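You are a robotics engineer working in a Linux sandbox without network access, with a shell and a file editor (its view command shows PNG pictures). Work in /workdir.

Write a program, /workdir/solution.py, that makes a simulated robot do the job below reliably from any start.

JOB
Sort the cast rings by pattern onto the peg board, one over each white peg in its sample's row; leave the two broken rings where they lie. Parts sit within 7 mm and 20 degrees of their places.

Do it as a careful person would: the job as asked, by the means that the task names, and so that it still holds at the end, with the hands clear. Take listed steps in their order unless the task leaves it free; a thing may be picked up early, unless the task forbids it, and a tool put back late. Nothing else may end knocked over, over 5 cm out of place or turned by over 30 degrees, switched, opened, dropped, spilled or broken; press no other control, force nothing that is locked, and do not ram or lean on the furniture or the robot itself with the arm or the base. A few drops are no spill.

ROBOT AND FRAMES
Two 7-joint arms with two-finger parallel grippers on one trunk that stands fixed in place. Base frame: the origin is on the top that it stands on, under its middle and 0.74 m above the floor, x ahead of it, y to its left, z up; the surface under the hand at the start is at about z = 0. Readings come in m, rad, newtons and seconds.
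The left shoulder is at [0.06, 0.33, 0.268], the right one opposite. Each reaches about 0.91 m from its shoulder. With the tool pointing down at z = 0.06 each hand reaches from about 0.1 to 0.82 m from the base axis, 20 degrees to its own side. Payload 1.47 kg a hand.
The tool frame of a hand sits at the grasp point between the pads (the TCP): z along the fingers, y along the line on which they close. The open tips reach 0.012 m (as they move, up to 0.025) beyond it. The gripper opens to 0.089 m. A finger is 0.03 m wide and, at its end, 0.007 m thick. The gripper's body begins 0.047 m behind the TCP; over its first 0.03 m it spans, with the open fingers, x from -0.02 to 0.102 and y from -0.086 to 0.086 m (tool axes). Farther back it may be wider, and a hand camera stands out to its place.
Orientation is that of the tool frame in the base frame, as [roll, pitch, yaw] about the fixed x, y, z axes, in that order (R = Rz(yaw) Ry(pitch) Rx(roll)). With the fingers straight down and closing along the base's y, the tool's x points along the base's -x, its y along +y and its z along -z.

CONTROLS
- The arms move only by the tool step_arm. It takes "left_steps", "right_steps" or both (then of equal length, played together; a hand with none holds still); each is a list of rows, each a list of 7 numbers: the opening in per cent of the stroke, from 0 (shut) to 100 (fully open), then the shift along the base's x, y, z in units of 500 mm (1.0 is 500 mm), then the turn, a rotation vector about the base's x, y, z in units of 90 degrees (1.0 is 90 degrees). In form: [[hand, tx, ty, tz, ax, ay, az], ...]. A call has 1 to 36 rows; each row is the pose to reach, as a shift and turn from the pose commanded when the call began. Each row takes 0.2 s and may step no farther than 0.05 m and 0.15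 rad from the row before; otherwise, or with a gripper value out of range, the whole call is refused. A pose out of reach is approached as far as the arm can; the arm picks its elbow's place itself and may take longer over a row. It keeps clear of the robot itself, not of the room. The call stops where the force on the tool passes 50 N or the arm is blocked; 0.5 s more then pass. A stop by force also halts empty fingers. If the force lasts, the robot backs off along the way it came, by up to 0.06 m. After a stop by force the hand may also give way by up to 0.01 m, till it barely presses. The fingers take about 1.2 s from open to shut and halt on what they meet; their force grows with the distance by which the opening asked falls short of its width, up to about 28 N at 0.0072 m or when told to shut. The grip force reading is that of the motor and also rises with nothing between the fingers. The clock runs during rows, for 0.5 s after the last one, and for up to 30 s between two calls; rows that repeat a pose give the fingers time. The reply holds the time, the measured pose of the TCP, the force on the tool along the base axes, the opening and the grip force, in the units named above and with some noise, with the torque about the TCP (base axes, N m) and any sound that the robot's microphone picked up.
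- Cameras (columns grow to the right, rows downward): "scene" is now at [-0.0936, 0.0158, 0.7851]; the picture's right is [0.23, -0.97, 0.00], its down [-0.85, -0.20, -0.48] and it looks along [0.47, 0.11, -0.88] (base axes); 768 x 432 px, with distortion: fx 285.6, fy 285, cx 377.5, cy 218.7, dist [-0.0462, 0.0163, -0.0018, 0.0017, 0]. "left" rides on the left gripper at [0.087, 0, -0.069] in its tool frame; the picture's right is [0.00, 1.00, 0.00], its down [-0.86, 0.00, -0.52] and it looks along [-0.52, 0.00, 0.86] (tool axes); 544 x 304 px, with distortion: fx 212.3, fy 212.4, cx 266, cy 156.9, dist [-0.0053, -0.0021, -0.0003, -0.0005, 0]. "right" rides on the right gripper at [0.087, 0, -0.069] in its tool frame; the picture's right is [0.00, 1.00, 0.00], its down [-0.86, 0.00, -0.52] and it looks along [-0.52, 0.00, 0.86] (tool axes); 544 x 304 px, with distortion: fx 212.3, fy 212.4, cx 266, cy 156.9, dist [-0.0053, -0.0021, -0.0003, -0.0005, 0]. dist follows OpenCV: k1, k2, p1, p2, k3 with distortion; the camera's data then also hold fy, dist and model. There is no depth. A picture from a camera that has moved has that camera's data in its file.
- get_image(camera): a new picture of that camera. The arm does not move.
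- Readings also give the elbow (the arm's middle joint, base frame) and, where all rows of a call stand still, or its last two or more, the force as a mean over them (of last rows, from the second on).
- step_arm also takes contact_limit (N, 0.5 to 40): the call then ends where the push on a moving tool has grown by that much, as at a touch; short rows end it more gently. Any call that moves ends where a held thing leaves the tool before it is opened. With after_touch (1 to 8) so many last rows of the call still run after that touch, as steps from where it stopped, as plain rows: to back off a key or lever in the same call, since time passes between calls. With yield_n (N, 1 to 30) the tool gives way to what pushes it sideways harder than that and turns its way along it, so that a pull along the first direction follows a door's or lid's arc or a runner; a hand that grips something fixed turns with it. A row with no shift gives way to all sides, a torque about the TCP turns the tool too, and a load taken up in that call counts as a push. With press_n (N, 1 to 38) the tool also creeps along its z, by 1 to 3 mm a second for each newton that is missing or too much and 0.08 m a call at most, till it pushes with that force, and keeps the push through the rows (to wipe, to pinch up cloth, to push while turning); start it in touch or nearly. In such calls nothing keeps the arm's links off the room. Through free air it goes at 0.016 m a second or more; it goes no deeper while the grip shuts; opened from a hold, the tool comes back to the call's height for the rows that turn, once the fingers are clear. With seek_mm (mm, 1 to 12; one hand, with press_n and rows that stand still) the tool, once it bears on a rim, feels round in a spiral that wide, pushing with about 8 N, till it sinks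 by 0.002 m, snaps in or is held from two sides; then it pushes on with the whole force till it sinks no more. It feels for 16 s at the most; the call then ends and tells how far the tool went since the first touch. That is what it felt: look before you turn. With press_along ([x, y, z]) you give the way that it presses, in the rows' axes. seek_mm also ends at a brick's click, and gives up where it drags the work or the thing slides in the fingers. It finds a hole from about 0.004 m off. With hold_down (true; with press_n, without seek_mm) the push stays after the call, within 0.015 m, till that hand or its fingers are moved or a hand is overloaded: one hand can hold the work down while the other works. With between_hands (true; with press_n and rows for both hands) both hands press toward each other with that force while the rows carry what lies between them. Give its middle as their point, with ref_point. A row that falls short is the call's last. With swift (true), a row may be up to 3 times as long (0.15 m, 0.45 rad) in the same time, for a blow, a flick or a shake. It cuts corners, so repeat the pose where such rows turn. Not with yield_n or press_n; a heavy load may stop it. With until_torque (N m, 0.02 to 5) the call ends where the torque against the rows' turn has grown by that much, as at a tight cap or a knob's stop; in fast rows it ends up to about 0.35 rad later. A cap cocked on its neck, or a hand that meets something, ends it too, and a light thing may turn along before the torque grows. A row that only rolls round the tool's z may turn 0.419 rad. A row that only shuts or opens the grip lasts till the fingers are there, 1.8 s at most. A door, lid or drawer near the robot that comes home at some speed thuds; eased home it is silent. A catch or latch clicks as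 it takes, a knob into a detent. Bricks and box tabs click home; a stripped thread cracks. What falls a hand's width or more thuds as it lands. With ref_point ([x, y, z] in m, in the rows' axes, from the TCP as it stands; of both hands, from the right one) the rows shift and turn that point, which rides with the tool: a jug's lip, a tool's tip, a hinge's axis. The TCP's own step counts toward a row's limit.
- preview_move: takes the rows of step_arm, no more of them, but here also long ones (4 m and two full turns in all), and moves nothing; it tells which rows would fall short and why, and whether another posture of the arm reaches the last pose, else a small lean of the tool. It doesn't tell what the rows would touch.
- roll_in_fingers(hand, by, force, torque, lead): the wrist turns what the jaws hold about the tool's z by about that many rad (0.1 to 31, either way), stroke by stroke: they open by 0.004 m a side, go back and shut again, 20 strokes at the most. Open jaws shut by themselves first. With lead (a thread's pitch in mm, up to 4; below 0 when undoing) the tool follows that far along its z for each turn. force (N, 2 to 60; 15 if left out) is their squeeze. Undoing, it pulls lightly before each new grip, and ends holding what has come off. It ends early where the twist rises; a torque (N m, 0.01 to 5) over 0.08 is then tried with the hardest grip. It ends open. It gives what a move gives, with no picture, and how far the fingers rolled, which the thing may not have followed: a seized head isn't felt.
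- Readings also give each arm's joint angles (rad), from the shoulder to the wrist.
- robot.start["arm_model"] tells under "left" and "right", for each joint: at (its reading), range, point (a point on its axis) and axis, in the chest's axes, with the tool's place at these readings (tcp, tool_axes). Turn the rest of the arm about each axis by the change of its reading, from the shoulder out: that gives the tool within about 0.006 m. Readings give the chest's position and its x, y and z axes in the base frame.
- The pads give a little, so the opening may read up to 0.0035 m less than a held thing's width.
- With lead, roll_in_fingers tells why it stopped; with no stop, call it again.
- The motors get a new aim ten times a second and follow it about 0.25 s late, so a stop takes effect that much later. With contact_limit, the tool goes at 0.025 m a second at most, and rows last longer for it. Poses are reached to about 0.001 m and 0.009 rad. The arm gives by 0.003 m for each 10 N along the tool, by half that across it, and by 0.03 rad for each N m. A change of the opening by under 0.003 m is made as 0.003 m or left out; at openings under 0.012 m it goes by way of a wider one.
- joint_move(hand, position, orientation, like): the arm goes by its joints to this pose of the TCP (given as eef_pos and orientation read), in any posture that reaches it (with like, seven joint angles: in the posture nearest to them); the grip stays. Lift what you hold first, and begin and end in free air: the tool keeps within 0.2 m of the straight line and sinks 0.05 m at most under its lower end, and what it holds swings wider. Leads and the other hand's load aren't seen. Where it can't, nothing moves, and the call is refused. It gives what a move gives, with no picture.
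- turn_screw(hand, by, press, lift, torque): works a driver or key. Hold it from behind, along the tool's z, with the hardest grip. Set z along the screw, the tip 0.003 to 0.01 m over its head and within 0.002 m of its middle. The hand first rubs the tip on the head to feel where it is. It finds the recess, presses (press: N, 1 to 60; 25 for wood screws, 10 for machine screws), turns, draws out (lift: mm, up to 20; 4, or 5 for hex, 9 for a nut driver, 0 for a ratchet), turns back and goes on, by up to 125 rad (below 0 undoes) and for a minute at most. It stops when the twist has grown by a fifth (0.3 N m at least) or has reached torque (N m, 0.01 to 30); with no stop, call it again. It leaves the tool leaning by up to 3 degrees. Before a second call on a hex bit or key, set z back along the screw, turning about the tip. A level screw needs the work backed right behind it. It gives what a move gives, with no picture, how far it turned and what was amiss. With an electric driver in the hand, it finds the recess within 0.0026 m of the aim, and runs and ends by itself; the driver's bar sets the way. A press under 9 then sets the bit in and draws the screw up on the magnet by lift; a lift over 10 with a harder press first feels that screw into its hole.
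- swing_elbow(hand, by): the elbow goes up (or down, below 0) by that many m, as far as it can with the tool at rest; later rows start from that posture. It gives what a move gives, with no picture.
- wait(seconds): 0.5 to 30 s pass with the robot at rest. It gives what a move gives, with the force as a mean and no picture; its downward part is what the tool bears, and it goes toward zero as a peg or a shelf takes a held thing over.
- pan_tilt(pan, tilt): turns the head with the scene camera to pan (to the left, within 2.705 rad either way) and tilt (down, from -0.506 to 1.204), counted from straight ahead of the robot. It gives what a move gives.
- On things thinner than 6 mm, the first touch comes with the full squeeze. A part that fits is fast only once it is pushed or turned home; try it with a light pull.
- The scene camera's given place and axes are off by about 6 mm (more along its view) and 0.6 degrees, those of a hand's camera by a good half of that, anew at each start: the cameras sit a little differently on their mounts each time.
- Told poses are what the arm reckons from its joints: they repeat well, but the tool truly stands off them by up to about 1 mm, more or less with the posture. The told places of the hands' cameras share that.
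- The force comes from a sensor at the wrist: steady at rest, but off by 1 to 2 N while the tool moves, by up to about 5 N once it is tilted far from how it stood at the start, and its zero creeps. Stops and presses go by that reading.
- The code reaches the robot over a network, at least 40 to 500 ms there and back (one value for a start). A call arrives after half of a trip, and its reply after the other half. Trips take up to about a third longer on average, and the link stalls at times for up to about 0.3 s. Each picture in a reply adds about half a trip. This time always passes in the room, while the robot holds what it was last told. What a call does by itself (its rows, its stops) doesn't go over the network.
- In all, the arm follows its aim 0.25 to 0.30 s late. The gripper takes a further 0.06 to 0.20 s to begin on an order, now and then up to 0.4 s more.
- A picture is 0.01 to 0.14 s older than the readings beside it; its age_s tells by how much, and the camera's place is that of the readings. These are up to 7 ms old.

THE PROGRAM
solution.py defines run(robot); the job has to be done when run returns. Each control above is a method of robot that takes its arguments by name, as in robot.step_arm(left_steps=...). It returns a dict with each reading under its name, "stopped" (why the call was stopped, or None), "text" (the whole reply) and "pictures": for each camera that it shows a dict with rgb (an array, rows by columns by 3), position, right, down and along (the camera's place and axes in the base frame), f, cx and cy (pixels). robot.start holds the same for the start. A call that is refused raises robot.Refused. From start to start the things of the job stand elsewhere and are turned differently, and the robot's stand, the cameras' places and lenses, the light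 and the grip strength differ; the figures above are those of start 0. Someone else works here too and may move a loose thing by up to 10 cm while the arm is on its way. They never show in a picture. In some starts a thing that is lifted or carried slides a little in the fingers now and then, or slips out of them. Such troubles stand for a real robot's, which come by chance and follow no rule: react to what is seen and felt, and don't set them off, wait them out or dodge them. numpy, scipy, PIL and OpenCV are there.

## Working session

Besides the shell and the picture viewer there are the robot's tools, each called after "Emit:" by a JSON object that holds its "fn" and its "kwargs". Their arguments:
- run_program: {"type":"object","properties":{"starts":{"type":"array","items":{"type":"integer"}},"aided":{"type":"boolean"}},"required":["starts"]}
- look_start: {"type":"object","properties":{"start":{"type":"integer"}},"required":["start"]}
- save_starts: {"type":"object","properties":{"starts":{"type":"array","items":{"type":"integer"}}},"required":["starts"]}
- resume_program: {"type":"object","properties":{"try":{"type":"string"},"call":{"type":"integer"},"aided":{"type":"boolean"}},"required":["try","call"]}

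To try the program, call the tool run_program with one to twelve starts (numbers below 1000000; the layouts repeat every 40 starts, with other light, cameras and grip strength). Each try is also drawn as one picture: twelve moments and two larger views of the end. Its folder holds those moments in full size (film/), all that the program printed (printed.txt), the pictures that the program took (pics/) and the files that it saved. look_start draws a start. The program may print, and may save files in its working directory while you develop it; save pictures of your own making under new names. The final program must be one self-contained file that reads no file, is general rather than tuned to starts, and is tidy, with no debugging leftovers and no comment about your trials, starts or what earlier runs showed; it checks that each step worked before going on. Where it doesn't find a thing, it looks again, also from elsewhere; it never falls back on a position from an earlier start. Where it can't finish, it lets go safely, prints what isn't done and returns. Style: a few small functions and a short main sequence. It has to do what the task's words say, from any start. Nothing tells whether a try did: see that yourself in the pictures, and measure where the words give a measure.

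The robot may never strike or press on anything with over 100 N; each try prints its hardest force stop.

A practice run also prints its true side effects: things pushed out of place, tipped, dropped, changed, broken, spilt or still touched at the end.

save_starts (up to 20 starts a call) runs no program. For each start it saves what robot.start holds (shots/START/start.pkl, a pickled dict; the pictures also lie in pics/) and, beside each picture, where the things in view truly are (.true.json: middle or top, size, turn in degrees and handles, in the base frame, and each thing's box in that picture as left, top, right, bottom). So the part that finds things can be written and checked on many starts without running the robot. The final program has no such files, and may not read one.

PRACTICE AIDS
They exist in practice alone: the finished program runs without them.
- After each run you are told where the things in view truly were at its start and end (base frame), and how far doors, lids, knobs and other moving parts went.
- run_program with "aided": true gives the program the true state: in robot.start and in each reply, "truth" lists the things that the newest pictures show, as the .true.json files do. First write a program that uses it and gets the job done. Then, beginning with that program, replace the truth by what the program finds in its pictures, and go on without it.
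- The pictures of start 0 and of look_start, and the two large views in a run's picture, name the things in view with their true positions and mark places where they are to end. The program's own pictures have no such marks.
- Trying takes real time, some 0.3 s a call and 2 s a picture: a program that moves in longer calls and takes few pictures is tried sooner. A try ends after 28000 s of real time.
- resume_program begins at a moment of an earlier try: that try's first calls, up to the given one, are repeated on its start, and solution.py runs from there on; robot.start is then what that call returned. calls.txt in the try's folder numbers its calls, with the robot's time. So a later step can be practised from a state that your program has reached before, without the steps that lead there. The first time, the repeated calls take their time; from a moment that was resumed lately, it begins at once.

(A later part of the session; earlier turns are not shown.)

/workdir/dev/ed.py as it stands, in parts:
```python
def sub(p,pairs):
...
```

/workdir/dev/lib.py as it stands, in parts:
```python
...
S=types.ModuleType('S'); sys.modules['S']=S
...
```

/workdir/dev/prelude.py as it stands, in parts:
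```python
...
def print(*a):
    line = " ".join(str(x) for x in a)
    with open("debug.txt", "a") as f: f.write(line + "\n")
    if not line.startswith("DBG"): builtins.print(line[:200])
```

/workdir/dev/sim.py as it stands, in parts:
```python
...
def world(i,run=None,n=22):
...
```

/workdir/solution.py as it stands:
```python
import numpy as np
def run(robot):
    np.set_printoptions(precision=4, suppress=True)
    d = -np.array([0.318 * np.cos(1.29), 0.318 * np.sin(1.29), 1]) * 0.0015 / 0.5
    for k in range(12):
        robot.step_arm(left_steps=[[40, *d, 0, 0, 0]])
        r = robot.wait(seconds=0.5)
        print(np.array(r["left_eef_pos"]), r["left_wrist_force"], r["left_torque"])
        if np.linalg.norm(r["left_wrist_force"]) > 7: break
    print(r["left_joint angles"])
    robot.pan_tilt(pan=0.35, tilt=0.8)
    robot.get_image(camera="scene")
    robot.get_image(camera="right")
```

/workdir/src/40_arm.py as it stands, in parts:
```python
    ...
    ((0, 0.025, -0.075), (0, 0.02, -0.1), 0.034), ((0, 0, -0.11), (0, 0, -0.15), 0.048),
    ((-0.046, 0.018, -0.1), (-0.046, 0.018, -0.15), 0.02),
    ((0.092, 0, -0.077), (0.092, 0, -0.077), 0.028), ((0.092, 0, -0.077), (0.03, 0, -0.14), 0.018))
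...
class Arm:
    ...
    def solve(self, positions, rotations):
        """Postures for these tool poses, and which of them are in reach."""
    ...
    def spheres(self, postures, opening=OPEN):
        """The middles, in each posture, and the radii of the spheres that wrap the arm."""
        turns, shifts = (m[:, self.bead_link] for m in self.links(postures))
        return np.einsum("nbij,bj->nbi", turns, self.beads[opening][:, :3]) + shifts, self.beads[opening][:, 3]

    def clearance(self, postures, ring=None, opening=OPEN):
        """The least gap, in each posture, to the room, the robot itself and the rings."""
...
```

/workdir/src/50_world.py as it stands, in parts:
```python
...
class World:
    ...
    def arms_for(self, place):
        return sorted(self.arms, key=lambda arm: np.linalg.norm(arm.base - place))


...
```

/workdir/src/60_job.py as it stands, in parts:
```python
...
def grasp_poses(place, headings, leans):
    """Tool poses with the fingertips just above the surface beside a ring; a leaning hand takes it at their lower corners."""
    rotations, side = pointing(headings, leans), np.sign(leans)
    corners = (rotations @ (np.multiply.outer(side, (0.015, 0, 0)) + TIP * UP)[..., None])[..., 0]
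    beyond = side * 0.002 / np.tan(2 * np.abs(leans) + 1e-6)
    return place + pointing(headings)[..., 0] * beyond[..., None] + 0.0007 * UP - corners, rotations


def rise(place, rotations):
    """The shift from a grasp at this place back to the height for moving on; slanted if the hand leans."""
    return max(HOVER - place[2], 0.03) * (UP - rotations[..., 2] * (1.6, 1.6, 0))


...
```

```bash
cd /workdir && cat src/60_job.py; cat dev/a.py dev/sim.py dev/build.sh dev/prelude.py dev/ed.py
```

```text
# ---------------------------------------------------------------- the job

def grasp_poses(place, headings, leans):
    """Tool poses with the fingertips just above the surface beside a ring; a leaning hand takes it at their lower corners."""
    rotations, side = pointing(headings, leans), np.sign(leans)
    corners = (rotations @ (np.multiply.outer(side, (0.015, 0, 0)) + TIP * UP)[..., None])[..., 0]
    beyond = side * 0.002 / np.tan(2 * np.abs(leans) + 1e-6)
    return place + pointing(headings)[..., 0] * beyond[..., None] + 0.0007 * UP - corners, rotations


def rise(place, rotations):
    """The shift from a grasp at this place back to the height for moving on; slanted if the hand leans."""
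    return max(HOVER - place[2], 0.03) * (UP - rotations[..., 2] * (1.6, 1.6, 0))


def peek(headings):
    """The shift from above a peg to where the camera sees both it and the held ring."""
    return turn(headings) @ (-0.025, 0.0215, 0)


def workable(arm, spot, headings, leans, ring, opening):
    """Postures on arriving above a spot, and whether the hand can go down to it from there."""
    positions, rotations = grasp_poses(spot.place, headings, leans)
    back = rise(spot.place, rotations)
    postures, good = arm.feasible(positions + back, rotations)
    if spot.peg and spot is not ring:
        postures, clear = arm.feasible(positions + back + peek(headings), rotations)
        good &= clear
    for part in (0, 0.3):
        good &= arm.feasible(positions + 0.002 * UP + part * back, rotations, ring, opening)[1]
    return postures, good


def setbacks(world, ring):
    """How often something went wrong with a ring lying at this place."""
    return sum(np.linalg.norm(place - ring.place) < 0.015 for place in world.setbacks)


def plans(world, ring, targets, awkward):
    """Ways (arm, turn from the head, lean, opening, target) to carry a ring to a target, the easiest first."""
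    twists, leans = np.radians(np.arange(0, 360, 15)), 0.0
    if awkward:
        x, y, _ = ring.place - world.arms_for(ring.place)[0].base
        twists = np.arctan2(y, x) - ring.head + np.radians(np.arange(0, 360, 5))
        leans = 0, 0.2, -0.2, 0.4, -0.4, 0.55, -0.55, -0.8
    twists, leans = (a.ravel() for a in np.meshgrid(twists, leans))
    askew = np.abs(np.sin(4 * twists)) + np.abs(np.sin(twists)) / 4 if ring.kind == "band" else 2 * np.abs(np.sin(twists))
    tried = setbacks(world, ring)
    costs = askew + 4 * np.abs(leans) + np.random.default_rng(tried).uniform(0, tried, len(twists))
    for opening, arm in itertools.product((OPEN, WIDE) if awkward else (OPEN,), world.arms_for(ring.place)):
        above, good = workable(arm, ring, ring.head + twists, leans, ring, opening)
        ways = [way for way in np.argsort(costs) if good[way] and (awkward or askew[way] < 0.6)][:8]
        found = []
        for target in targets if ways else []:
            over, good = workable(arm, target, target.head + twists[ways], leans[ways], ring, LOOSE)
            efforts = costs[ways] + 0.1 * np.abs(over - above[ways]).max(1) + 3 * np.linalg.norm(target.place - ring.place)
            found += [(efforts[i], ways[i], over[i], target) for i in np.flatnonzero(good)]
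        for _, way, end, target in sorted(found, key=lambda plan: plan[0])[:5]:
            if arm.route(above[way], end):
                yield arm, twists[way], leans[way], opening, target


def free_pegs(world, ring):
    """The ring as it would sit on each free peg of its row, facing the robot like the samples."""
    row, board = KINDS.index(ring.kind), world.board
    seats = [Ring(board.at(PEGS[row, col]), board.pose[2] + np.pi, ring.kind, (row, col)) for col in range(5)]
    return [seat for seat in seats
            if all(np.linalg.norm(other.place - seat.place) > 0.03 for other in world.rings if other is not ring)]


def open_ground(world, ring):
    """The ring as it would lie at nearby places with room all round."""
    spots = lattice(np.arange(0.12, 0.5, 0.03), np.arange(-0.36, 0.37, 0.03), 0).reshape(-1, 3)
    roomy = (world.gaps(spots + 0.04 * UP, world.arms[0], ring) > 0.036) & (world.board.outside(spots) > 0.04)
    roomy &= cdist(spots, [arm.base for arm in world.arms]).min(1) > 0.24
    roomy &= np.linalg.norm(spots - ring.place, axis=1) > 0.04
    spots = spots[roomy][np.argsort(np.linalg.norm(spots[roomy] - ring.place, axis=1))]
    return [Ring(spot, ring.head + twist, ring.kind, moves=ring.moves + 1) for spot in spots[:12] for twist in (0, 0.7, -0.7)]


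def last_look(view, ring, lean):
    """See that a ring still lies at its place, and give the shift to where it shows best."""
    score, pose = climb(functools.partial(likeness, [view], ring.kind), ring.pose(), (0.0007, 0.0007, 0, 0))
    rim = rim_template(ring.kind)[0] @ turn(-ring.head) + ring.place
    bare = view.sample(view.green(), rim).mean()
    print("DBG last look", round(score, 2), (pose[:2] - ring.place[:2]) * 1000, round(bare, 2))
    plain = lean <= 0 and not ring.place[2]             # neither seen edge-on nor among pegs
    if bare > 0.85 or plain and score < 0.55:
        raise Trouble("the ring is no longer where it was")
    return (pose[:3] - ring.place) * (score > 0.85)


def take(arm, ring, twist, lean, opening):
    """Pick a ring up."""
    position, rotation = grasp_poses(ring.place, ring.head + twist, lean)
    back = rise(ring.place, rotation)
    view = arm.look((position + back, rotation))
    print("DBG take", arm.side, ring.kind, ring.place, round(np.degrees(twist)), lean, opening)
    arm.world.rings.remove(ring)
    position += last_look(view, ring, lean)
    if opening != arm.opening:
        arm.grip(opening)
    arm.slide(position + 0.4 * back)
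    if arm.slide(position, touch=3) and arm.measured[2] > position[2] + 0.002:
        raise Trouble("something is under the fingers")
    arm.grip(SHUT)
    if not arm.holding():
        print("DBG width", arm.width)
        raise Trouble("the fingers missed the ring")
    arm.slide(position + back)
    if not arm.holding():
        raise Trouble("the ring slipped out")


def confirm_peg(arm, target, twist):
    """See from above it that a peg and its neighbours stand where they are expected."""
    position, rotation = grasp_poses(target.place, target.head + twist, 0.0)
    view = arm.look((position + rise(target.place, rotation) + peek(target.head + twist), rotation))
    marks, pegs = peg_marks(view, arm.world.board), arm.world.board.at(PEGS, 0.0085)
    nearest = sorted(marks, key=lambda peg: np.linalg.norm(pegs[peg] - target.place))[:3]
    shifts = [least_squares(lambda xy: view.project(pegs[peg] + (*xy, 0)) - marks[peg], np.zeros(2)).x for peg in nearest]
    print("DBG aim", target.peg, nearest, np.ravel(shifts) * 1000, "w", arm.width)
    if not shifts or np.linalg.norm(np.median(shifts, 0)) > 0.005:
        raise Trouble("the peg is not where it was")


def lower(arm, position):
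    """Take the held ring down; where it touches early, try a little to each side. Gives the height that is left."""
    for attempt, nudge in enumerate(((0, 0), (1, 0), (-1, 0), (0, 1), (0, -1), (0, 0))):
        goal = position + 0.0013 * np.append(nudge, 0)
        if attempt:
            arm.slide(np.append(goal[:2], arm.measured[2] + 0.004))
        if not arm.holding() or not arm.slide(goal, touch=3) or arm.measured[2] < position[2] + 0.004:
            break
    return arm.measured[2] - position[2]


def put(arm, target, twist, lean):
    """Carry the held ring to its target, lower it, let go and rise."""
    place = target.place
    if target.peg:
        confirm_peg(arm, target, twist)
        place = Board(arm.world.board.pose + arm.offset).at(PEGS[target.peg])
    position, rotation = grasp_poses(place, target.head + twist, lean)
    back = rise(place, rotation)
    (arm.slide if target.peg else arm.travel)(position + back, rotation)
    left = lower(arm, position)
    print("DBG put", target.kind, (arm.measured - position) * 1000)
    if not arm.holding():
        raise Trouble("the ring slipped out")
    if left > 0.014:
        arm.slide(position + back)
        raise Trouble("the ring met something on its way down")
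    arm.grip(LOOSE)
    arm.slide(position + back)
    arm.grip(OPEN)
    arm.world.rings.append(target)


def carry(world, ring, targets, awkward=False):
    """Move a ring to one of the targets and return that one; None if there is no way."""
    for arm, twist, lean, opening, target in plans(world, ring, targets, awkward):
        try:
            take(arm, ring, twist, lean, opening)
        except NoWay:
            continue
        try:
            put(arm, target, twist, lean)
        except Trouble:
            if arm.holding():
                put(arm, Ring(ring.place, ring.head), twist, lean)
            raise
        return target
    return None


def check_pegs(world, rings):
    """See that these rings sit on their pegs; forget those that do not."""
    known = len(world.rings)
    while rings:
        views = look_at(world, rings[0].place + 0.006 * UP, 0.16)
        shown = [ring for ring in rings if ring is rings[0] or views and views[0].covers(ring.place[None], 0.42)[0]]
        for ring in shown if views else []:
            share = loop_share(views[0], ring.place + square(0.003, 0.001).reshape(-1, 3), ring.kind).max()
            print("DBG seated", ring.peg, round(share, 2))
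            if share < 0.7:
                world.rings.remove(ring)
        rings = [ring for ring in rings if ring not in shown]
    if len(world.rings) < known:
        raise Trouble("a ring is not on its peg")


def sort_ring(world, ring):
    """Bring a ring to a peg of its row or, where it is awkward to take, first to open ground."""
    placed = setbacks(world, ring) < 2 and carry(world, ring, free_pegs(world, ring))
    if placed:
        return check_pegs(world, [placed])
    moved = carry(world, ring, open_ground(world, ring), awkward=True)
    if not moved:
        raise NoWay("no hand gets at the ring")
    identify(world, moved)
    if moved not in world.rings:
        raise Trouble("the ring is not where it was set down")
    allot(world)


def withdraw(arm):
    """Set down whatever is still held, open the fingers and lift them clear."""
    if arm.holding():
        arm.slide(arm.position * (1, 1, 0) + TIP * UP, touch=3)
    if arm.opening != OPEN:
        arm.grip(OPEN)
    way, short = rise(np.zeros(3), arm.rotation), HOVER + TIP - arm.position[2]
    if short > 0.008:
        with contextlib.suppress(Trouble):
            arm.slide(arm.position + way * short / way[2])


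def recover(world):
    """After a mishap: clear the hand, measure the board anew and look for what has gone astray."""
    busy = max(world.arms, key=lambda arm: np.linalg.norm(arm.position - arm.rest[0]))
    origin = busy.position * (1, 1, 0)
    withdraw(busy)
    take_stock(world, origin, refind_board(world))


def next_ring(world):
    """The loose ring to try next: row by row, and those that gave trouble last."""
    bother = {ring: setbacks(world, ring) + max(ring.moves - 1, 0) for ring in world.rings if ring.kind in KINDS and not ring.peg}
    return min((ring for ring in bother if bother[ring] < 4), key=lambda ring: (bother[ring], KINDS.index(ring.kind)), default=None)


def sort_all(world, views):
    """Find the rings, sort them one by one, and end with a look at all the pegs."""
    astray = 0                                          # mishaps since the place was last in order
    for attempt in range(60):
        ring = None
        try:
            if astray:
                recover(world)
            elif not attempt:
                take_stock(world, world.board.at((0, 0)), views)
            ring = next_ring(world)
            if ring is None:
                return check_pegs(world, [ring for ring in world.rings if ring.peg])
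            astray = 0
            sort_ring(world, ring)
        except Trouble as trouble:
            if astray >= 3:
                raise
            print(f"Looking again: {trouble}.")
            world.setbacks += [ring.place] if ring else []
            astray += not (ring in world.rings and isinstance(trouble, NoWay))


def run(robot):
    np.set_printoptions(precision=4, suppress=True, linewidth=200) # DBG
    world = World(robot)
    try:
        sort_all(world, prepare(world))
    except Trouble as trouble:
        print(f"Stopped: {trouble}.")
    for arm in world.arms if world.room else []:
        with contextlib.suppress(Trouble):
            withdraw(arm)
            arm.travel(*arm.rest)
    for kind in KINDS:
        done = sum(ring.kind == kind and ring.peg is not None for ring in world.rings)
        print(f"{kind}: {done} of 5 rings on their pegs" + ("" if done == 5 else " - not done"))
from sim import *
extra={}
for a in sys.argv[1:]:
  st=int(a.split('start')[-1]); w=world(st,'runs/'+a if 'start' in a else None); print('==',a,len(w.rings))
  w.rings+=[S.Ring(np.array([x,y,0]),np.radians(h),k) for x,y,h,k in extra.get(st,[])]
  todo=[r for r in w.rings if r.kind!='broken']
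  for rnd in range(2):
   for ring in list(todo):
    t=time.time(); tag='direct'
    def first(targets,awk):
        for pl in S.plans(w,ring,targets,awk):
            arm,tw,lean,op,tg=pl
            p,R=S.grasp_poses(ring.place,ring.head+tw,lean); q=arm.solve((p+S.rise(ring.place,R))[None],R[None])[0][0]
            if arm.route(arm.rest_posture,q): return pl
    plan=first(S.free_pegs(w,ring),False)
    if plan is None: plan=first(S.open_ground(w,ring),True); tag='reloc'
    v=[next(S.vantages(w,ring.place+(0,0,0.006),0.115,s,None),None) is not None for s in ((-0.37,0.37),)]
    if not v[0]: v+=[next(S.vantages(w,ring.place+(0,0,0.006),0.115,(s,),None),None) is not None for s in (0,0.6,-0.6)]
    if plan is None:
        if rnd: print('NONE',ring.kind,ring.place,v)
        continue
    arm,tw,lean,op,tg=plan; todo.remove(ring); w.rings.remove(ring)
    if tag=='reloc' and (abs(lean)>0.3 or op>40) or not v[0]: print(rnd,tag,ring.kind,ring.place,arm.side,round(np.degrees(tw)),lean,op,tg.peg or tg.place,v,round(time.time()-t,1))
# kinematic stand-in for planner tests
from lib import *
import re
from scipy.spatial.transform import Rotation
class Bot:
    Refused=KeyError
    def __init__(s,i): s.start=mock(i).start; s.n=0; s.dist=0
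    def reply(s,a,q):
        p,R=a.pose_of(q)
        return {f'{a.side}_eef_pos':p,f'{a.side}_joint angles':q,f'{a.side}_grip_width':0.022,f'{a.side}_orientation':Rotation.from_matrix(R).as_euler('xyz'),'stopped':None}
    def joint_move(s,hand,position,like,orientation):
        a=s.w.arms[hand=='right']; s.n+=1; s.dist+=np.abs(a.posture-like).max()
        return s.reply(a,np.array(like))
def pics(run): return sorted(glob.glob(run+'/pics/*.png'),key=lambda f:int(os.path.basename(f).split('_')[0]))
def world(i,run=None,n=22):
    b=Bot(i%40); w=S.World(b); b.w=w
    th={tuple(t['centre']):t for f in glob.glob(f'/workdir/shots/{i%40}/pics/*.true.json') for t in json.load(open(f))['things']}
    w.rings=[S.Ring(np.array([*c[:2],0]),np.radians(t['yaw']),t['name'].split()[1]) for c,t in th.items()]
    if run:
        log=open(run+'/debug.txt').read(); fs=pics(run)
        w.board=S.Board(np.array(re.search(r'DBG board \[(.*?)\]',log).group(1).split(),float))
        sc=[S.View(load(f),hand=False) for f in fs if 'scene' in f][:2]; err=S.spot_board(sc[1]).pose-w.board.pose
        for v in sc: v.place-=err*(1,1,0)
        w.room=S.Room(sc,w.board)
        for f in fs[4:n]: w.room.add(S.View(load(f)))
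        w.room.measure()
        for m in re.finditer(r'DBG identify \[.*?\] (\w+) (0\.[789]\d?) .*\[(.*?)\]',log[:log.find('DBG take')]):
            p=np.array(m.group(3).split(),float)
            if all(np.linalg.norm(r.place-p[:3])>0.015 for r in w.rings): w.rings.append(S.Ring(p[:3],p[3],m.group(1)))
    else:
        v=S.View(b.start['pictures']['scene'],hand=False); w.board=S.spot_board(v); w.room=S.Room([v],w.board)
    for a in w.arms:
        a.swing(a.rest_posture,a.rest)
    return w
def calib(run):
    log=open(run+'/debug.txt').read(); ms=re.findall(r'DBG board \[(.*?)\] mount \[(.*?)\]',log)
    B=S.Board(np.mean([np.array(m[0].split(),float) for m in ms[:2]],0)); mount={'left':np.array(ms[0][1].split(),float)/1000,'right':np.array(ms[1][1].split(),float)/1000}
    return B,lambda f:S.View(load(f),mount['left' if 'left' in f else 'right'])
#!/bin/bash
cd /workdir; cat src/*.py dev/prelude.py "$@" > solution.py; python -c "import ast;ast.parse(open('solution.py').read())"

import builtins, time as _t
_log = []
def print(*a):
    line = " ".join(str(x) for x in a)
    with open("debug.txt", "a") as f: f.write(line + "\n")
    if not line.startswith("DBG"): builtins.print(line[:200])
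def sub(p,pairs):
    s=open('/workdir/src/'+p).read()
    for pair in pairs:
        if len(pair)==3:
            a,b,new=pair; i=s.index(a); j=s.index(b,i) if b else len(s); s=s[:i]+new+s[j:]
        else:
            a,b=pair; assert a in s,(p,a); s=s.replace(a,b)
    open('/workdir/src/'+p,'w').write(s)
```

```bash
cd /workdir && cat dev/lib.py; cat > dev/b.py <<'E'
from sim import *
w=world(54,'runs/021_start54')
ring=min(w.rings,key=lambda r:np.linalg.norm(r.place-(0.103,-0.254,0)))
print(ring.place,ring.kind,np.degrees(ring.head))
x,y,_=ring.place-w.arms_for(ring.place)[0].base
tw=np.arctan2(y,x)-ring.head+np.radians(np.arange(0,360,5))
for arm in w.arms:
  for op in (40,100):
    for lean in (0.2,0.4,0.55,0.7,-0.4,-0.55,-0.8):
        best=[]
        for t in tw:
            p,R=S.grasp_poses(ring.place,ring.head+t,lean); back=S.rise(ring.place,R)
            worst=(9,None)
            for pos,rg,o in ((p+back,None,40),(p+(0,0,0.002),ring,op),(p+(0,0,0.002)+0.3*back,ring,op)):
                q,g=arm.solve(pos[None],R[None])
                if not g[0]: worst=(-1,'ik'); break
                m,r=arm.spheres(q,o); outer,inner=arm.bead_link>=5,arm.bead_link<=1
                gaps=w.gaps(m,arm,rg)[0]-r; gaps[inner]=9
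                k=gaps.argmin(); c=arm.clearance(q,rg,o)[0]
                if c<worst[0]: worst=(c,(round(np.degrees(t))%360,rg is not None,arm.bead_link[k],k,np.round(m[0,k],3),r[k],round(gaps[k],4)))
            best.append(worst)
        b=max(best,key=lambda z:z[0]); print(arm.side,op,lean,round(b[0],4),b[1])
E
cd dev && python b.py 2>&1 | grep -v DBG; grep -n "take" ../runs/021_start54/debug.txt | head -30
```

```text
import glob, pickle, json, sys, time, types, os
sys.path.insert(0,'/workdir/dev')
import numpy as np, cv2
np.set_printoptions(precision=3,suppress=True,linewidth=200)
S=types.ModuleType('S'); sys.modules['S']=S
exec(compile(''.join(open(f).read() for f in sorted(glob.glob('/workdir/src/*.py'))),'all_src','exec'),S.__dict__)
from geo import load
def mock(i):
    return types.SimpleNamespace(start=pickle.load(open(f'/workdir/shots/{i}/start.pkl','rb')))
Traceback (most recent call last):
  File "/workdir/dev/b.py", line 2, in <module>
    w=world(54,'runs/021_start54')
  File "/workdir/dev/sim.py", line 20, in world
    log=open(run+'/debug.txt').read(); fs=pics(run)
        ~~~~^^^^^^^^^^^^^^^^^^
FileNotFoundError: [Errno 2] No such file or directory: 'runs/021_start54/debug.txt'
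43:DBG take left band [0.1254 0.1514 0.    ] -44 0.2 40
48:DBG take left band [0.3613 0.2601 0.    ] 180 0.0 40
53:DBG take left band [0.477  0.2297 0.    ] -317 0.2 40
58:DBG take left band [0.1768 0.3928 0.    ] 44 0.55 40
62:DBG take left band [0.3177 0.3315 0.    ] 180 0.0 40
68:DBG take left band [0.271  0.2095 0.    ] 0 0.0 40
74:DBG take left band [0.4803 0.2704 0.    ] 0 0.0 40
80:DBG take left band [0.2997 0.2703 0.    ] 0 0.0 40
85:DBG take right signet [0.2388 0.2527 0.    ] 180 0.0 40
91:DBG take right signet [ 0.1675 -0.3324  0.    ] 359 0.55 40
95:DBG take right signet [ 0.3217 -0.3051  0.    ] 180 0.0 40
100:DBG take left signet [0.0708 0.094  0.    ] -157 0.0 40
105:DBG take right signet [ 0.3916 -0.2834  0.    ] 0 0.0 40
110:DBG take right signet [ 0.2999 -0.2405  0.    ] 320 0.0 40
114:DBG take right signet [ 0.1181 -0.0599  0.    ] 180 0.0 40
120:DBG take right signet [ 0.3    -0.3005  0.    ] 0 0.0 40
126:DBG take right ribbed [ 0.2985 -0.2014  0.    ] 180 0.0 40
132:DBG take left ribbed [0.3405 0.1955 0.    ] 0 0.0 40
139:DBG take right ribbed [ 0.3351 -0.252   0.    ] 180 0.0 40
148:DBG take left ribbed [0.1209 0.0955 0.    ] 0 0.0 40
156:DBG take left ribbed [ 0.1036 -0.2542  0.    ] -157 0.55 100
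160:DBG take left ribbed [0.1208 0.0008 0.    ] -178 0.4 40
164:DBG take left ribbed [0.1197 0.06   0.    ] 180 0.0 40
169:DBG take left oval [0.2936 0.1804 0.    ] 180 0.0 40
178:DBG take right oval [ 0.3138 -0.3587  0.    ] 28 0.0 40
183:DBG take right oval [ 0.1379 -0.1767  0.    ] -179 0.4 40
187:DBG take right oval [ 0.3627 -0.1939  0.    ] 133 0.0 40
192:DBG take left oval [0.195  0.3076 0.    ] -170 -0.55 40
196:DBG take right oval [ 0.3605 -0.3594  0.    ] 195 0.0 40
202:DBG take right oval [ 0.3    -0.2104  0.    ] 180 0.0 40
```

```bash
cd /workdir && python dev/b.py 2>&1 | grep -v DBG
```

```text
[ 0.103 -0.254  0.   ] ribbed -140.0
left 40 0.2 -0.0502 (151, True, np.int64(6), np.int64(79), array([ 0.077, -0.277,  0.137]), np.float64(0.02), np.float64(-0.0502))
left 40 0.4 -0.0243 (196, False, np.int64(6), np.int64(135), array([ 0.113, -0.208,  0.233]), np.float64(0.02), np.float64(-0.0243))
left 40 0.55 -0.0101 (201, True, np.int64(6), np.int64(55), array([ 0.115, -0.277,  0.026]), np.float64(0.007), np.float64(-0.0101))
left 40 0.7 -0.0109 (201, True, np.int64(6), np.int64(84), array([ 0.164, -0.145,  0.031]), np.float64(0.028), np.float64(-0.0109))
left 40 -0.4 -0.0417 (326, True, np.int64(6), np.int64(84), array([ 0.046, -0.26 ,  0.138]), np.float64(0.028), np.float64(-0.0417))
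left 40 -0.55 -0.0374 (81, True, np.int64(6), np.int64(84), array([ 0.122, -0.286,  0.146]), np.float64(0.028), np.float64(-0.0374))
left 40 -0.8 -0.0267 (326, True, np.int64(6), np.int64(84), array([ 0.102, -0.254,  0.151]), np.float64(0.028), np.float64(-0.0267))
left 100 0.2 -0.0502 (151, True, np.int64(6), np.int64(79), array([ 0.077, -0.277,  0.137]), np.float64(0.02), np.float64(-0.0502))
left 100 0.4 -0.0243 (196, False, np.int64(6), np.int64(135), array([ 0.113, -0.208,  0.233]), np.float64(0.02), np.float64(-0.0243))
left 100 0.55 -0.0023 (201, True, np.int64(6), np.int64(79), array([ 0.126, -0.25 ,  0.141]), np.float64(0.02), np.float64(-0.0023))
left 100 0.7 -0.0028 (211, True, np.int64(6), np.int64(99), array([ 0.053, -0.246,  0.032]), np.float64(0.005), np.float64(-0.0028))
left 100 -0.4 -0.0436 (326, True, np.int64(6), np.int64(101), array([ 0.098, -0.305,  0.04 ]), np.float64(0.007), np.float64(-0.0436))
left 100 -0.55 -0.0405 (326, True, np.int64(6), np.int64(100), array([ 0.1  , -0.304,  0.036]), np.float64(0.007), np.float64(-0.0405))
left 100 -0.8 -0.0269 (341, True, np.int64(6), np.int64(84), array([ 0.102, -0.255,  0.151]), np.float64(0.028), np.float64(-0.0269))
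right 40 0.2 -1 ik
right 40 0.4 -1 ik
right 40 0.55 -1 ik
right 40 0.7 -0.0109 (201, True, np.int64(6), np.int64(84), array([ 0.164, -0.145,  0.031]), np.float64(0.028), np.float64(-0.0109))
right 40 -0.4 -1 ik
right 40 -0.55 -1 ik
right 40 -0.8 -1 ik
right 100 0.2 -1 ik
right 100 0.4 -1 ik
right 100 0.55 -1 ik
right 100 0.7 -0.0028 (211, True, np.int64(6), np.int64(99), array([ 0.053, -0.246,  0.032]), np.float64(0.005), np.float64(-0.0028))
right 100 -0.4 -1 ik
right 100 -0.55 -1 ik
right 100 -0.8 -1 ik
```

```bash
cd /workdir && python - <<'E'
import sys; sys.path.insert(0,'dev')
from ed import sub
sub('40_arm.py',[("((-0.046, 0.018, -0.1), (-0.046, 0.018, -0.15), 0.02)","((-0.045, 0.018, -0.1), (-0.045, 0.018, -0.15), 0.018)")])
sub('60_job.py',[("leans = 0, 0.2, -0.2, 0.4, -0.4, 0.55, -0.55, -0.8","leans = 0, 0.2, -0.2, 0.4, -0.4, 0.55, -0.55, 0.62, -0.8")])
E
sed -i 's/for lean in (0.2,0.4,0.55,0.7,-0.4,-0.55,-0.8)/for lean in (0.55,0.62)/' dev/b.py; python dev/b.py | grep -v DBG; time python dev/a.py 021_start54 019_start4 | grep -v DBG
```

```text
[ 0.103 -0.254  0.   ] ribbed -140.0
left 40 0.55 -0.0101 (201, True, np.int64(6), np.int64(55), array([ 0.115, -0.277,  0.026]), np.float64(0.007), np.float64(-0.0101))
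left 40 0.62 -0.0097 (201, True, np.int64(6), np.int64(47), array([ 0.113, -0.28 ,  0.021]), np.float64(0.005), np.float64(-0.0097))
left 100 0.55 0.0005 (201, True, np.int64(6), np.int64(79), array([ 0.126, -0.25 ,  0.141]), np.float64(0.018), np.float64(0.0005))
left 100 0.62 -0.001 (201, True, np.int64(6), np.int64(84), array([ 0.163, -0.147,  0.041]), np.float64(0.028), np.float64(-0.001))
right 40 0.55 -1 ik
right 40 0.62 -0.0097 (201, True, np.int64(6), np.int64(99), array([ 0.075, -0.259,  0.021]), np.float64(0.005), np.float64(-0.0097))
right 100 0.55 -1 ik
right 100 0.62 -0.001 (196, True, np.int64(6), np.int64(84), array([ 0.172, -0.153,  0.041]), np.float64(0.028), np.float64(-0.001))
== 021_start54 22
0 reloc band [0.176 0.392 0.   ] left 403 0.55 40 [0.3  0.36 0.  ] [False, True, True, True] 2.3
0 reloc band [0.477 0.229 0.   ] left 47 0.4 40 [0.48 0.27 0.  ] [True] 2.8
0 reloc signet [ 0.169 -0.333  0.   ] right 358 0.55 40 [ 0.3 -0.3  0. ] [True] 1.9
0 reloc ribbed [ 0.103 -0.254  0.   ] left 201 0.55 100 [ 0.3 -0.3  0. ] [False, False, True, True] 4.0
0 reloc oval [ 0.138 -0.178  0.   ] right 180 0.4 40 [ 0.3  -0.21  0.  ] [True] 2.0
0 reloc oval [0.195 0.308 0.   ] left 10 0.55 40 [0.3 0.3 0. ] [True] 1.0
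== 019_start4 22
0 reloc band [0.078 0.207 0.   ] left -228 0.55 40 [0.12 0.06 0.  ] [True] 2.1
0 reloc signet [ 0.154 -0.311  0.   ] right 413 0.55 100 [ 0.36 -0.3   0.  ] [False, False, True, True] 2.3
0 reloc ribbed [ 0.101 -0.195  0.   ] right 24 -0.55 40 [ 0.12 -0.09  0.  ] [True] 1.0
0 reloc oval [ 0.154 -0.217  0.   ] right 538 0.4 40 [ 0.12 -0.09  0.  ] [True] 1.0
0 reloc band [0.143 0.397 0.   ] left 101 0.55 100 [0.3  0.36 0.  ] [False, True, True, True] 1.3
0 reloc oval [0.132 0.185 0.   ] left -167 -0.4 40 [0.27 0.21 0.  ] [True] 1.0
real	0m59.747s
user	0m59.547s
sys	0m4.369s
```

```bash
cd /workdir && python - <<'E'
import sys; sys.path.insert(0,'dev')
from ed import sub
sub('40_arm.py',[("(-0.045, 0.018, -0.15), 0.018)","(-0.045, 0.018, -0.15), 0.016)")])
sub('60_job.py',[("0.55, -0.55, 0.62, -0.8","0.55, -0.55, -0.8")])
E
dev/build.sh
```

```text
(no output)
```

Emit:
{"fn": "run_program", "kwargs": {"starts": [44,49,8,10,11,12]}}

```text
start 44: the program ran to its end; ended at 1216 s after 738 calls; force stops 0; side effects: none; picture: runs/024_start44/film.png
truly, at the start (base frame, m): cast band ring middle [0.394, 0.354, 0.003], turned -21.0 degrees; cast band ring middle [0.078, 0.207, 0.003], turned 166.0 degrees; cast band ring middle [0.329, 0.227, 0.003], turned 17.0 degrees; cast band ring middle [0.429, 0.301, 0.003], turned -154.0 degrees; cast signet ring middle [0.14, 0.109, 0.003], turned 179.0 degrees; cast signet ring middle [0.353, -0.354, 0.003], turned 98.0 degrees; cast signet ring middle [0.154, -0.311, 0.003], turned -52.0 degrees; cast signet ring middle [0.397, -0.286, 0.003], turned -67.0 degrees; cast signet ring middle [0.286, 0.291, 0.003], turned -120.0 degrees; cast ribbed ring middle [0.235, 0.188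, 0.004], turned 18.0 degrees; cast ribbed ring middle [0.304, -0.215, 0.004], turned 139.0 degrees; cast ribbed ring middle [0.379, 0.195, 0.004], turned -130.0 degrees; cast ribbed ring middle [0.101, -0.195, 0.004], turned 159.0 degrees; cast ribbed ring middle [0.32, -0.276, 0.004], turned -44.0 degrees; cast oval ring middle [0.154, -0.217, 0.006], turned -153.0 degrees; cast oval ring middle [0.367, -0.215, 0.006], turned -171.0 degrees
truly, at the end (base frame, m): cast band ring middle [0.351, -0.01, 0.017], turned -180.0 degrees; cast band ring middle [0.352, -0.096, 0.017], turned -180.0 degrees; cast band ring middle [0.352, -0.139, 0.017], turned 180.0 degrees; cast band ring middle [0.351, 0.033, 0.017], turned -179.0 degrees; cast band ring middle [0.352, -0.053, 0.017], turned -180.0 degrees; cast signet ring middle [0.302, 0.032, 0.017], turned -179.0 degrees; cast signet ring middle [0.303, -0.139, 0.017], turned 180.0 degrees; cast signet ring middle [0.302, -0.096, 0.017], turned -180.0 degrees; cast signet ring middle [0.302, -0.052, 0.017], turned 180.0 degrees; cast signet ring middle [0.303, -0.01, 0.017], turned -180.0 degrees; cast ribbed ring middle [0.255, 0.034, 0.018], turned -177.0 degrees; cast ribbed ring middle [0.255, -0.139, 0.018], turned -178.0 degrees; cast ribbed ring middle [0.255, -0.01, 0.018], turned 180.0 degrees; cast ribbed ring middle [0.255, -0.053, 0.018], turned -178.0 degrees; cast ribbed ring middle [0.255, -0.096, 0.018], turned -175.0 degrees; cast oval ring middle [0.207, -0.053, 0.02], turned 179.0 degrees
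band: 5 of 5 rings on their pegs
signet: 5 of 5 rings on their pegs
ribbed: 5 of 5 rings on their pegs
oval: 5 of 5 rings on their pegs

start 49: the program ran to its end; ended at 1216 s after 677 calls; force stops 0; side effects: none; picture: runs/024_start49/film.png
truly, at the start (base frame, m): cast band ring middle [0.268, 0.333, 0.003], turned 9.0 degrees; cast band ring middle [0.21, 0.253, 0.003], turned -161.0 degrees; cast band ring middle [0.044, 0.219, 0.003], turned 147.0 degrees; cast band ring middle [0.367, 0.288, 0.003], turned 74.0 degrees; cast band ring middle [0.456, 0.248, 0.003], turned -141.0 degrees; cast signet ring middle [0.12, 0.195, 0.003], turned -175.0 degrees; cast signet ring middle [0.395, -0.329, 0.003], turned 101.0 degrees; cast signet ring middle [0.128, -0.217, 0.003], turned 2.0 degrees; cast signet ring middle [0.387, -0.284, 0.003], turned -88.0 degrees; cast signet ring middle [0.369, 0.195, 0.003], turned -128.0 degrees; cast ribbed ring middle [0.142, 0.114, 0.004], turned 46.0 degrees; cast ribbed ring middle [0.322, -0.213, 0.004], turned 128.0 degrees; cast ribbed ring middle [0.267, 0.184, 0.004], turned -105.0 degrees; cast ribbed ring middle [0.17, -0.37, 0.004], turned 162.0 degrees; cast ribbed ring middle [0.339, -0.271, 0.004], turned -36.0 degrees; cast oval ring middle [0.141, -0.161, 0.006], turned -150.0 degrees
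truly, at the end (base frame, m): cast band ring middle [0.353, -0.14, 0.017], turned 180.0 degrees; cast band ring middle [0.352, 0.034, 0.017], turned 180.0 degrees; cast band ring middle [0.35, -0.054, 0.017], turned -180.0 degrees; cast band ring middle [0.351, -0.011, 0.017], turned -180.0 degrees; cast band ring middle [0.353, -0.096, 0.017], turned -179.0 degrees; cast signet ring middle [0.302, -0.01, 0.017], turned 180.0 degrees; cast signet ring middle [0.303, -0.096, 0.017], turned 179.0 degrees; cast signet ring middle [0.303, -0.053, 0.017], turned -180.0 degrees; cast signet ring middle [0.303, -0.139, 0.017], turned -180.0 degrees; cast signet ring middle [0.303, 0.033, 0.017], turned 179.0 degrees; cast ribbed ring middle [0.256, -0.01, 0.018], turned -178.0 degrees; cast ribbed ring middle [0.255, -0.138, 0.018], turned 179.0 degrees; cast ribbed ring middle [0.257, 0.033, 0.018], turned 177.0 degrees; cast ribbed ring middle [0.256, -0.053, 0.018], turned 178.0 degrees; cast ribbed ring middle [0.256, -0.096, 0.018], turned -179.0 degrees; cast oval ring middle [0.207, -0.053, 0.02], turned 175.0 degrees
band: 5 of 5 rings on their pegs
signet: 5 of 5 rings on their pegs
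ribbed: 5 of 5 rings on their pegs
oval: 5 of 5 rings on their pegs

start 8: the program crashed; ended at 17 s after 6 calls; force stops 0; side effects: none; picture: runs/024_start8/film.png
truly, at the start (base frame, m): cast band ring middle [0.31, 0.308, 0.003], turned 52.0 degrees; cast band ring middle [0.263, 0.304, 0.003], turned 111.0 degrees; cast band ring middle [0.097, 0.097, 0.003], turned 49.0 degrees; cast band ring middle [0.255, 0.226, 0.003], turned 0.0 degrees; cast band ring middle [0.409, 0.282, 0.003], turned 124.0 degrees; cast signet ring middle [0.141, 0.017, 0.003], turned 179.0 degrees; cast signet ring middle [0.464, -0.391, 0.003], turned 80.0 degrees; cast signet ring middle [0.172, -0.281, 0.003], turned -30.0 degrees; cast signet ring middle [0.457, -0.33, 0.003], turned -47.0 degrees; cast signet ring middle [0.29, 0.136, 0.003], turned -128.0 degrees; cast ribbed ring middle [0.196, 0.055, 0.004], turned 8.0 degrees; cast ribbed ring middle [0.35, -0.252, 0.004], turned 131.0 degrees; cast ribbed ring middle [0.425, 0.168, 0.004], turned -127.0 degrees; cast ribbed ring middle [0.178, -0.364, 0.004], turned -170.0 degrees; cast ribbed ring middle [0.383, -0.307, 0.004], turned -40.0 degrees; cast oval ring middle [0.159, -0.18, 0.006], turned -134.0 degrees
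truly, at the end (base frame, m): cast band ring middle [0.31, 0.308, 0.003], turned 52.0 degrees; cast band ring middle [0.263, 0.304, 0.003], turned 111.0 degrees; cast band ring middle [0.097, 0.097, 0.003], turned 49.0 degrees; cast band ring middle [0.255, 0.226, 0.003], turned 0.0 degrees; cast band ring middle [0.409, 0.282, 0.003], turned 124.0 degrees; cast signet ring middle [0.141, 0.017, 0.003], turned 179.0 degrees; cast signet ring middle [0.464, -0.391, 0.003], turned 80.0 degrees; cast signet ring middle [0.172, -0.281, 0.003], turned -30.0 degrees; cast signet ring middle [0.457, -0.33, 0.003], turned -47.0 degrees; cast signet ring middle [0.29, 0.136, 0.003], turned -128.0 degrees; cast ribbed ring middle [0.196, 0.055, 0.004], turned 8.0 degrees; cast ribbed ring middle [0.35, -0.252, 0.004], turned 131.0 degrees; cast ribbed ring middle [0.425, 0.168, 0.004], turned -127.0 degrees; cast ribbed ring middle [0.178, -0.364, 0.004], turned -170.0 degrees; cast ribbed ring middle [0.383, -0.307, 0.004], turned -40.0 degrees; cast oval ring middle [0.159, -0.18, 0.006], turned -134.0 degrees
Traceback (most recent call last):
  File "solution.py", line 1088, in run
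    sort_all(world, prepare(world))
                    ~~~~~~~^^^^^^^
  File "solution.py", line 718, in prepare
    world.board, arm.mount = fit_board(views, world.board, arm.mount, calibrate=True)
                             ~~~~~~~~~^^^^^^^^^^^^^^^^^^^^^^^^^^^^^^^^^^^^^^^^^^^^^^^
  File "solution.py", line 206, in fit_board
    board = Board(board.pose + shifts[white.argmax()])
                                      ^^^^^^^^^^^^
AttributeError: 'int' object has no attribute 'argmax'

start 10: the program ran to its end; ended at 990 s after 602 calls; force stops 0; side effects: none; picture: runs/024_start10/film.png
truly, at the start (base frame, m): cast band ring middle [0.394, 0.314, 0.003], turned -29.0 degrees; cast band ring middle [0.221, 0.284, 0.003], turned -85.0 degrees; cast band ring middle [0.125, 0.186, 0.003], turned 21.0 degrees; cast band ring middle [0.356, 0.249, 0.003], turned 27.0 degrees; cast band ring middle [0.441, 0.245, 0.003], turned -170.0 degrees; cast signet ring middle [0.112, 0.065, 0.003], turned -125.0 degrees; cast signet ring middle [0.507, -0.327, 0.003], turned 99.0 degrees; cast signet ring middle [0.28, -0.422, 0.003], turned -64.0 degrees; cast signet ring middle [0.457, -0.321, 0.003], turned -69.0 degrees; cast signet ring middle [0.298, 0.201, 0.003], turned -134.0 degrees; cast ribbed ring middle [0.351, -0.254, 0.004], turned 137.0 degrees; cast ribbed ring middle [0.393, 0.134, 0.004], turned -144.0 degrees; cast ribbed ring middle [0.168, -0.354, 0.004], turned -169.0 degrees; cast ribbed ring middle [0.365, -0.362, 0.004], turned -53.0 degrees; cast oval ring middle [0.205, -0.291, 0.006], turned -140.0 degrees; cast oval ring middle [0.404, -0.261, 0.006], turned 171.0 degrees
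truly, at the end (base frame, m): cast band ring middle [0.402, -0.188, 0.017], turned 179.0 degrees; cast signet ring middle [0.352, -0.059, 0.017], turned -179.0 degrees; cast signet ring middle [0.353, -0.101, 0.017], turned -180.0 degrees; cast signet ring middle [0.352, -0.188, 0.017], turned -178.0 degrees; cast signet ring middle [0.351, -0.145, 0.017], turned -180.0 degrees; cast signet ring middle [0.352, -0.016, 0.017], turned 180.0 degrees; cast ribbed ring middle [0.307, -0.059, 0.018], turned -177.0 degrees; cast ribbed ring middle [0.305, -0.188, 0.018], turned 178.0 degrees; cast ribbed ring middle [0.305, -0.016, 0.018], turned 179.0 degrees; cast ribbed ring middle [0.304, -0.102, 0.018], turned 180.0 degrees; cast ribbed ring middle [0.304, -0.145, 0.018], turned -174.0 degrees; cast oval ring middle [0.257, -0.189, 0.02], turned 178.0 degrees; cast oval ring middle [0.258, -0.145, 0.02], turned 179.0 degrees; cast oval ring middle [0.258, -0.102, 0.02], turned -180.0 degrees; cast oval ring middle [0.256, -0.059, 0.02], turned -179.0 degrees; cast oval ring middle [0.258, -0.017, 0.02], turned 178.0 degrees
band: 5 of 5 rings on their pegs
signet: 5 of 5 rings on their pegs
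ribbed: 5 of 5 rings on their pegs
oval: 5 of 5 rings on their pegs

start 11: the program crashed; ended at 38 s after 12 calls; force stops 0; side effects: none; picture: runs/024_start11/film.png
truly, at the start (base frame, m): cast band ring middle [0.4, 0.264, 0.003], turned -172.0 degrees; cast band ring middle [0.232, 0.264, 0.003], turned -59.0 degrees; cast band ring middle [0.291, 0.265, 0.003], turned -175.0 degrees; cast band ring middle [0.331, 0.244, 0.003], turned 4.0 degrees; cast band ring middle [0.445, 0.315, 0.003], turned 87.0 degrees; cast signet ring middle [0.178, 0.117, 0.003], turned -175.0 degrees; cast signet ring middle [0.529, -0.354, 0.003], turned 72.0 degrees; cast signet ring middle [0.265, -0.378, 0.003], turned -23.0 degrees; cast signet ring middle [0.43, -0.301, 0.003], turned -99.0 degrees; cast signet ring middle [0.241, 0.135, 0.003], turned -141.0 degrees; cast ribbed ring middle [0.318, 0.139, 0.004], turned 40.0 degrees; cast ribbed ring middle [0.352, -0.257, 0.004], turned 134.0 degrees; cast ribbed ring middle [0.426, 0.185, 0.004], turned -146.0 degrees; cast ribbed ring middle [0.272, -0.329, 0.004], turned -164.0 degrees; cast ribbed ring middle [0.372, -0.321, 0.004], turned -43.0 degrees; cast oval ring middle [0.151, -0.263, 0.006], turned -110.0 degrees
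truly, at the end (base frame, m): cast band ring middle [0.4, 0.264, 0.003], turned -172.0 degrees; cast band ring middle [0.232, 0.264, 0.003], turned -59.0 degrees; cast band ring middle [0.291, 0.265, 0.003], turned -175.0 degrees; cast band ring middle [0.331, 0.244, 0.003], turned 4.0 degrees; cast band ring middle [0.445, 0.315, 0.003], turned 87.0 degrees; cast signet ring middle [0.178, 0.117, 0.003], turned -175.0 degrees; cast signet ring middle [0.529, -0.354, 0.003], turned 72.0 degrees; cast signet ring middle [0.265, -0.378, 0.003], turned -23.0 degrees; cast signet ring middle [0.43, -0.301, 0.003], turned -99.0 degrees; cast signet ring middle [0.241, 0.135, 0.003], turned -141.0 degrees; cast ribbed ring middle [0.318, 0.139, 0.004], turned 40.0 degrees; cast ribbed ring middle [0.352, -0.257, 0.004], turned 134.0 degrees; cast ribbed ring middle [0.426, 0.185, 0.004], turned -146.0 degrees; cast ribbed ring middle [0.272, -0.329, 0.004], turned -164.0 degrees; cast ribbed ring middle [0.372, -0.321, 0.004], turned -43.0 degrees; cast oval ring middle [0.151, -0.263, 0.006], turned -110.0 degrees
Traceback (most recent call last):
  File "solution.py", line 1088, in run
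    sort_all(world, prepare(world))
                    ~~~~~~~^^^^^^^
  File "solution.py", line 718, in prepare
    world.board, arm.mount = fit_board(views, world.board, arm.mount, calibrate=True)
                             ~~~~~~~~~^^^^^^^^^^^^^^^^^^^^^^^^^^^^^^^^^^^^^^^^^^^^^^^
  File "solution.py", line 206, in fit_board
    board = Board(board.pose + shifts[white.argmax()])
                                      ^^^^^^^^^^^^
AttributeError: 'int' object has no attribute 'argmax'

start 12: the program ran to its end; ended at 893 s after 564 calls; force stops 0; side effects: none; picture: runs/024_start12/film.png
truly, at the start (base frame, m): cast band ring middle [0.304, 0.301, 0.003], turned 161.0 degrees; cast band ring middle [0.184, 0.322, 0.003], turned 52.0 degrees; cast band ring middle [0.299, 0.245, 0.003], turned -44.0 degrees; cast band ring middle [0.354, 0.299, 0.003], turned 18.0 degrees; cast band ring middle [0.608, 0.231, 0.003], turned 5.0 degrees; cast signet ring middle [0.346, 0.18, 0.003], turned -115.0 degrees; cast signet ring middle [0.587, -0.302, 0.003], turned 81.0 degrees; cast signet ring middle [0.308, -0.351, 0.003], turned -18.0 degrees; cast signet ring middle [0.491, -0.284, 0.003], turned -43.0 degrees; cast signet ring middle [0.403, 0.252, 0.003], turned -121.0 degrees; cast ribbed ring middle [0.246, 0.122, 0.004], turned -1.0 degrees; cast ribbed ring middle [0.406, -0.2, 0.004], turned 148.0 degrees; cast ribbed ring middle [0.467, 0.182, 0.004], turned -138.0 degrees; cast ribbed ring middle [0.273, -0.214, 0.004], turned -153.0 degrees; cast ribbed ring middle [0.422, -0.264, 0.004], turned -54.0 degrees; cast oval ring middle [0.213, -0.236, 0.006], turned -144.0 degrees
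truly, at the end (base frame, m): cast band ring middle [0.452, -0.053, 0.017], turned -179.0 degrees; cast band ring middle [0.45, -0.138, 0.017], turned 180.0 degrees; cast band ring middle [0.45, 0.034, 0.017], turned -180.0 degrees; cast band ring middle [0.45, -0.01, 0.017], turned -179.0 degrees; cast band ring middle [0.449, -0.095, 0.017], turned 135.0 degrees; cast signet ring middle [0.403, 0.034, 0.017], turned 179.0 degrees; cast signet ring middle [0.404, -0.053, 0.017], turned 178.0 degrees; cast signet ring middle [0.402, -0.139, 0.017], turned -174.0 degrees; cast signet ring middle [0.403, -0.096, 0.017], turned -175.0 degrees; cast signet ring middle [0.402, -0.01, 0.017], turned -178.0 degrees; cast ribbed ring middle [0.354, -0.01, 0.018], turned -177.0 degrees; cast ribbed ring middle [0.356, -0.139, 0.018], turned 178.0 degrees; cast ribbed ring middle [0.355, 0.034, 0.018], turned -176.0 degrees; cast ribbed ring middle [0.356, -0.096, 0.018], turned -176.0 degrees; cast ribbed ring middle [0.357, -0.053, 0.018], turned 178.0 degrees; cast oval ring middle [0.308, -0.095, 0.02], turned -169.0 degrees
band: 5 of 5 rings on their pegs
signet: 5 of 5 rings on their pegs
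ribbed: 5 of 5 rings on their pegs
oval: 5 of 5 rings on their pegs
```

```bash
cd /workdir && for s in 8 11; do cat runs/024_start$s/debug.txt | cut -c1-250; cat runs/024_start$s/calls.txt | cut -c1-150; ls runs/024_start$s/pics; done; for s in 44 49 10 12; do grep -v "^DBG" runs/024_start$s/debug.txt; done; grep -h "walls\|card" runs/024_start*/debug.txt | uniq | head -40
```

```text
DBG card 0.57 [ 0.4895 -0.0722  0.0012]
DBG walls 0.685 0.46 591981
1 1.9 s step_arm
2 8.1 s joint_move
3 10.0 s step_arm
4 15.8 s joint_move
5 17.0 s pan_tilt
6 17.1 s get_image
000_left.json
000_left.png
000_right.json
000_right.png
000_scene.json
000_scene.png
008_scene.json
008_scene.png
DBG card 0.52 [ 0.4577 -0.0262 -0.0005]
DBG walls 0.65 0.46 628251
DBG board [ 0.3289 -0.1018  0.008 ] mount [ 0.6951 -1.0485 -2.5184  1.5141 -3.0435  9.3304] misfit 0.17694307127916886 [8, 10, 10]
1 1.8 s step_arm
2 7.9 s joint_move
3 9.7 s step_arm
4 15.4 s joint_move
5 16.6 s pan_tilt
6 16.7 s get_image
7 33.6 s joint_move
8 33.7 s get_image
9 36.3 s joint_move
10 36.4 s get_image
11 37.8 s joint_move
12 37.9 s get_image
000_left.json
000_left.png
000_right.json
000_right.png
000_scene.json
000_scene.png
008_scene.json
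008_scene.png
011_left.json
011_left.png
013_left.json
013_left.png
015_left.json
015_left.png
band: 5 of 5 rings on their pegs
signet: 5 of 5 rings on their pegs
ribbed: 5 of 5 rings on their pegs
oval: 5 of 5 rings on their pegs
band: 5 of 5 rings on their pegs
signet: 5 of 5 rings on their pegs
ribbed: 5 of 5 rings on their pegs
oval: 5 of 5 rings on their pegs
band: 5 of 5 rings on their pegs
signet: 5 of 5 rings on their pegs
ribbed: 5 of 5 rings on their pegs
oval: 5 of 5 rings on their pegs
band: 5 of 5 rings on their pegs
signet: 5 of 5 rings on their pegs
ribbed: 5 of 5 rings on their pegs
oval: 5 of 5 rings on their pegs
DBG card 0.64 [ 0.4499 -0.0348 -0.0374]
DBG walls 0.665 0.475 601123
DBG card 0.64 [ 0.4597 -0.0389 -0.0374]
DBG walls 0.675 0.47 595130
DBG walls 0.68 0.47 591581
DBG walls 0.68 0.475 591421
DBG card 0.52 [ 0.4577 -0.0262 -0.0005]
DBG walls 0.65 0.46 628251
DBG card 0.53 [ 0.5307 -0.0147 -0.0313]
DBG walls 0.735 0.525 576071
DBG card 0.53 [ 0.5179 -0.0165 -0.0313]
DBG walls 0.72 0.525 574909
DBG walls 0.73 0.525 572429
DBG walls 0.73 0.525 572042
DBG card 0.45 [0.4422 0.0002 0.0387]
DBG walls 0.65 0.53 559578
DBG card 0.45 [0.4228 0.0024 0.0387]
DBG walls 0.635 0.53 558865
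DBG walls 0.635 0.53 554593
DBG walls 0.635 0.53 554552
DBG card 0.5 [ 0.4445  0.0136 -0.0105]
DBG walls 0.64 0.53 587728
DBG card 0.5 [ 0.4285  0.0025 -0.0105]
DBG walls 0.62 0.52 583913
DBG walls 0.625 0.52 581867
DBG walls 0.625 0.525 581717
DBG card 0.57 [ 0.4895 -0.0722  0.0012]
DBG walls 0.685 0.46 591981
```

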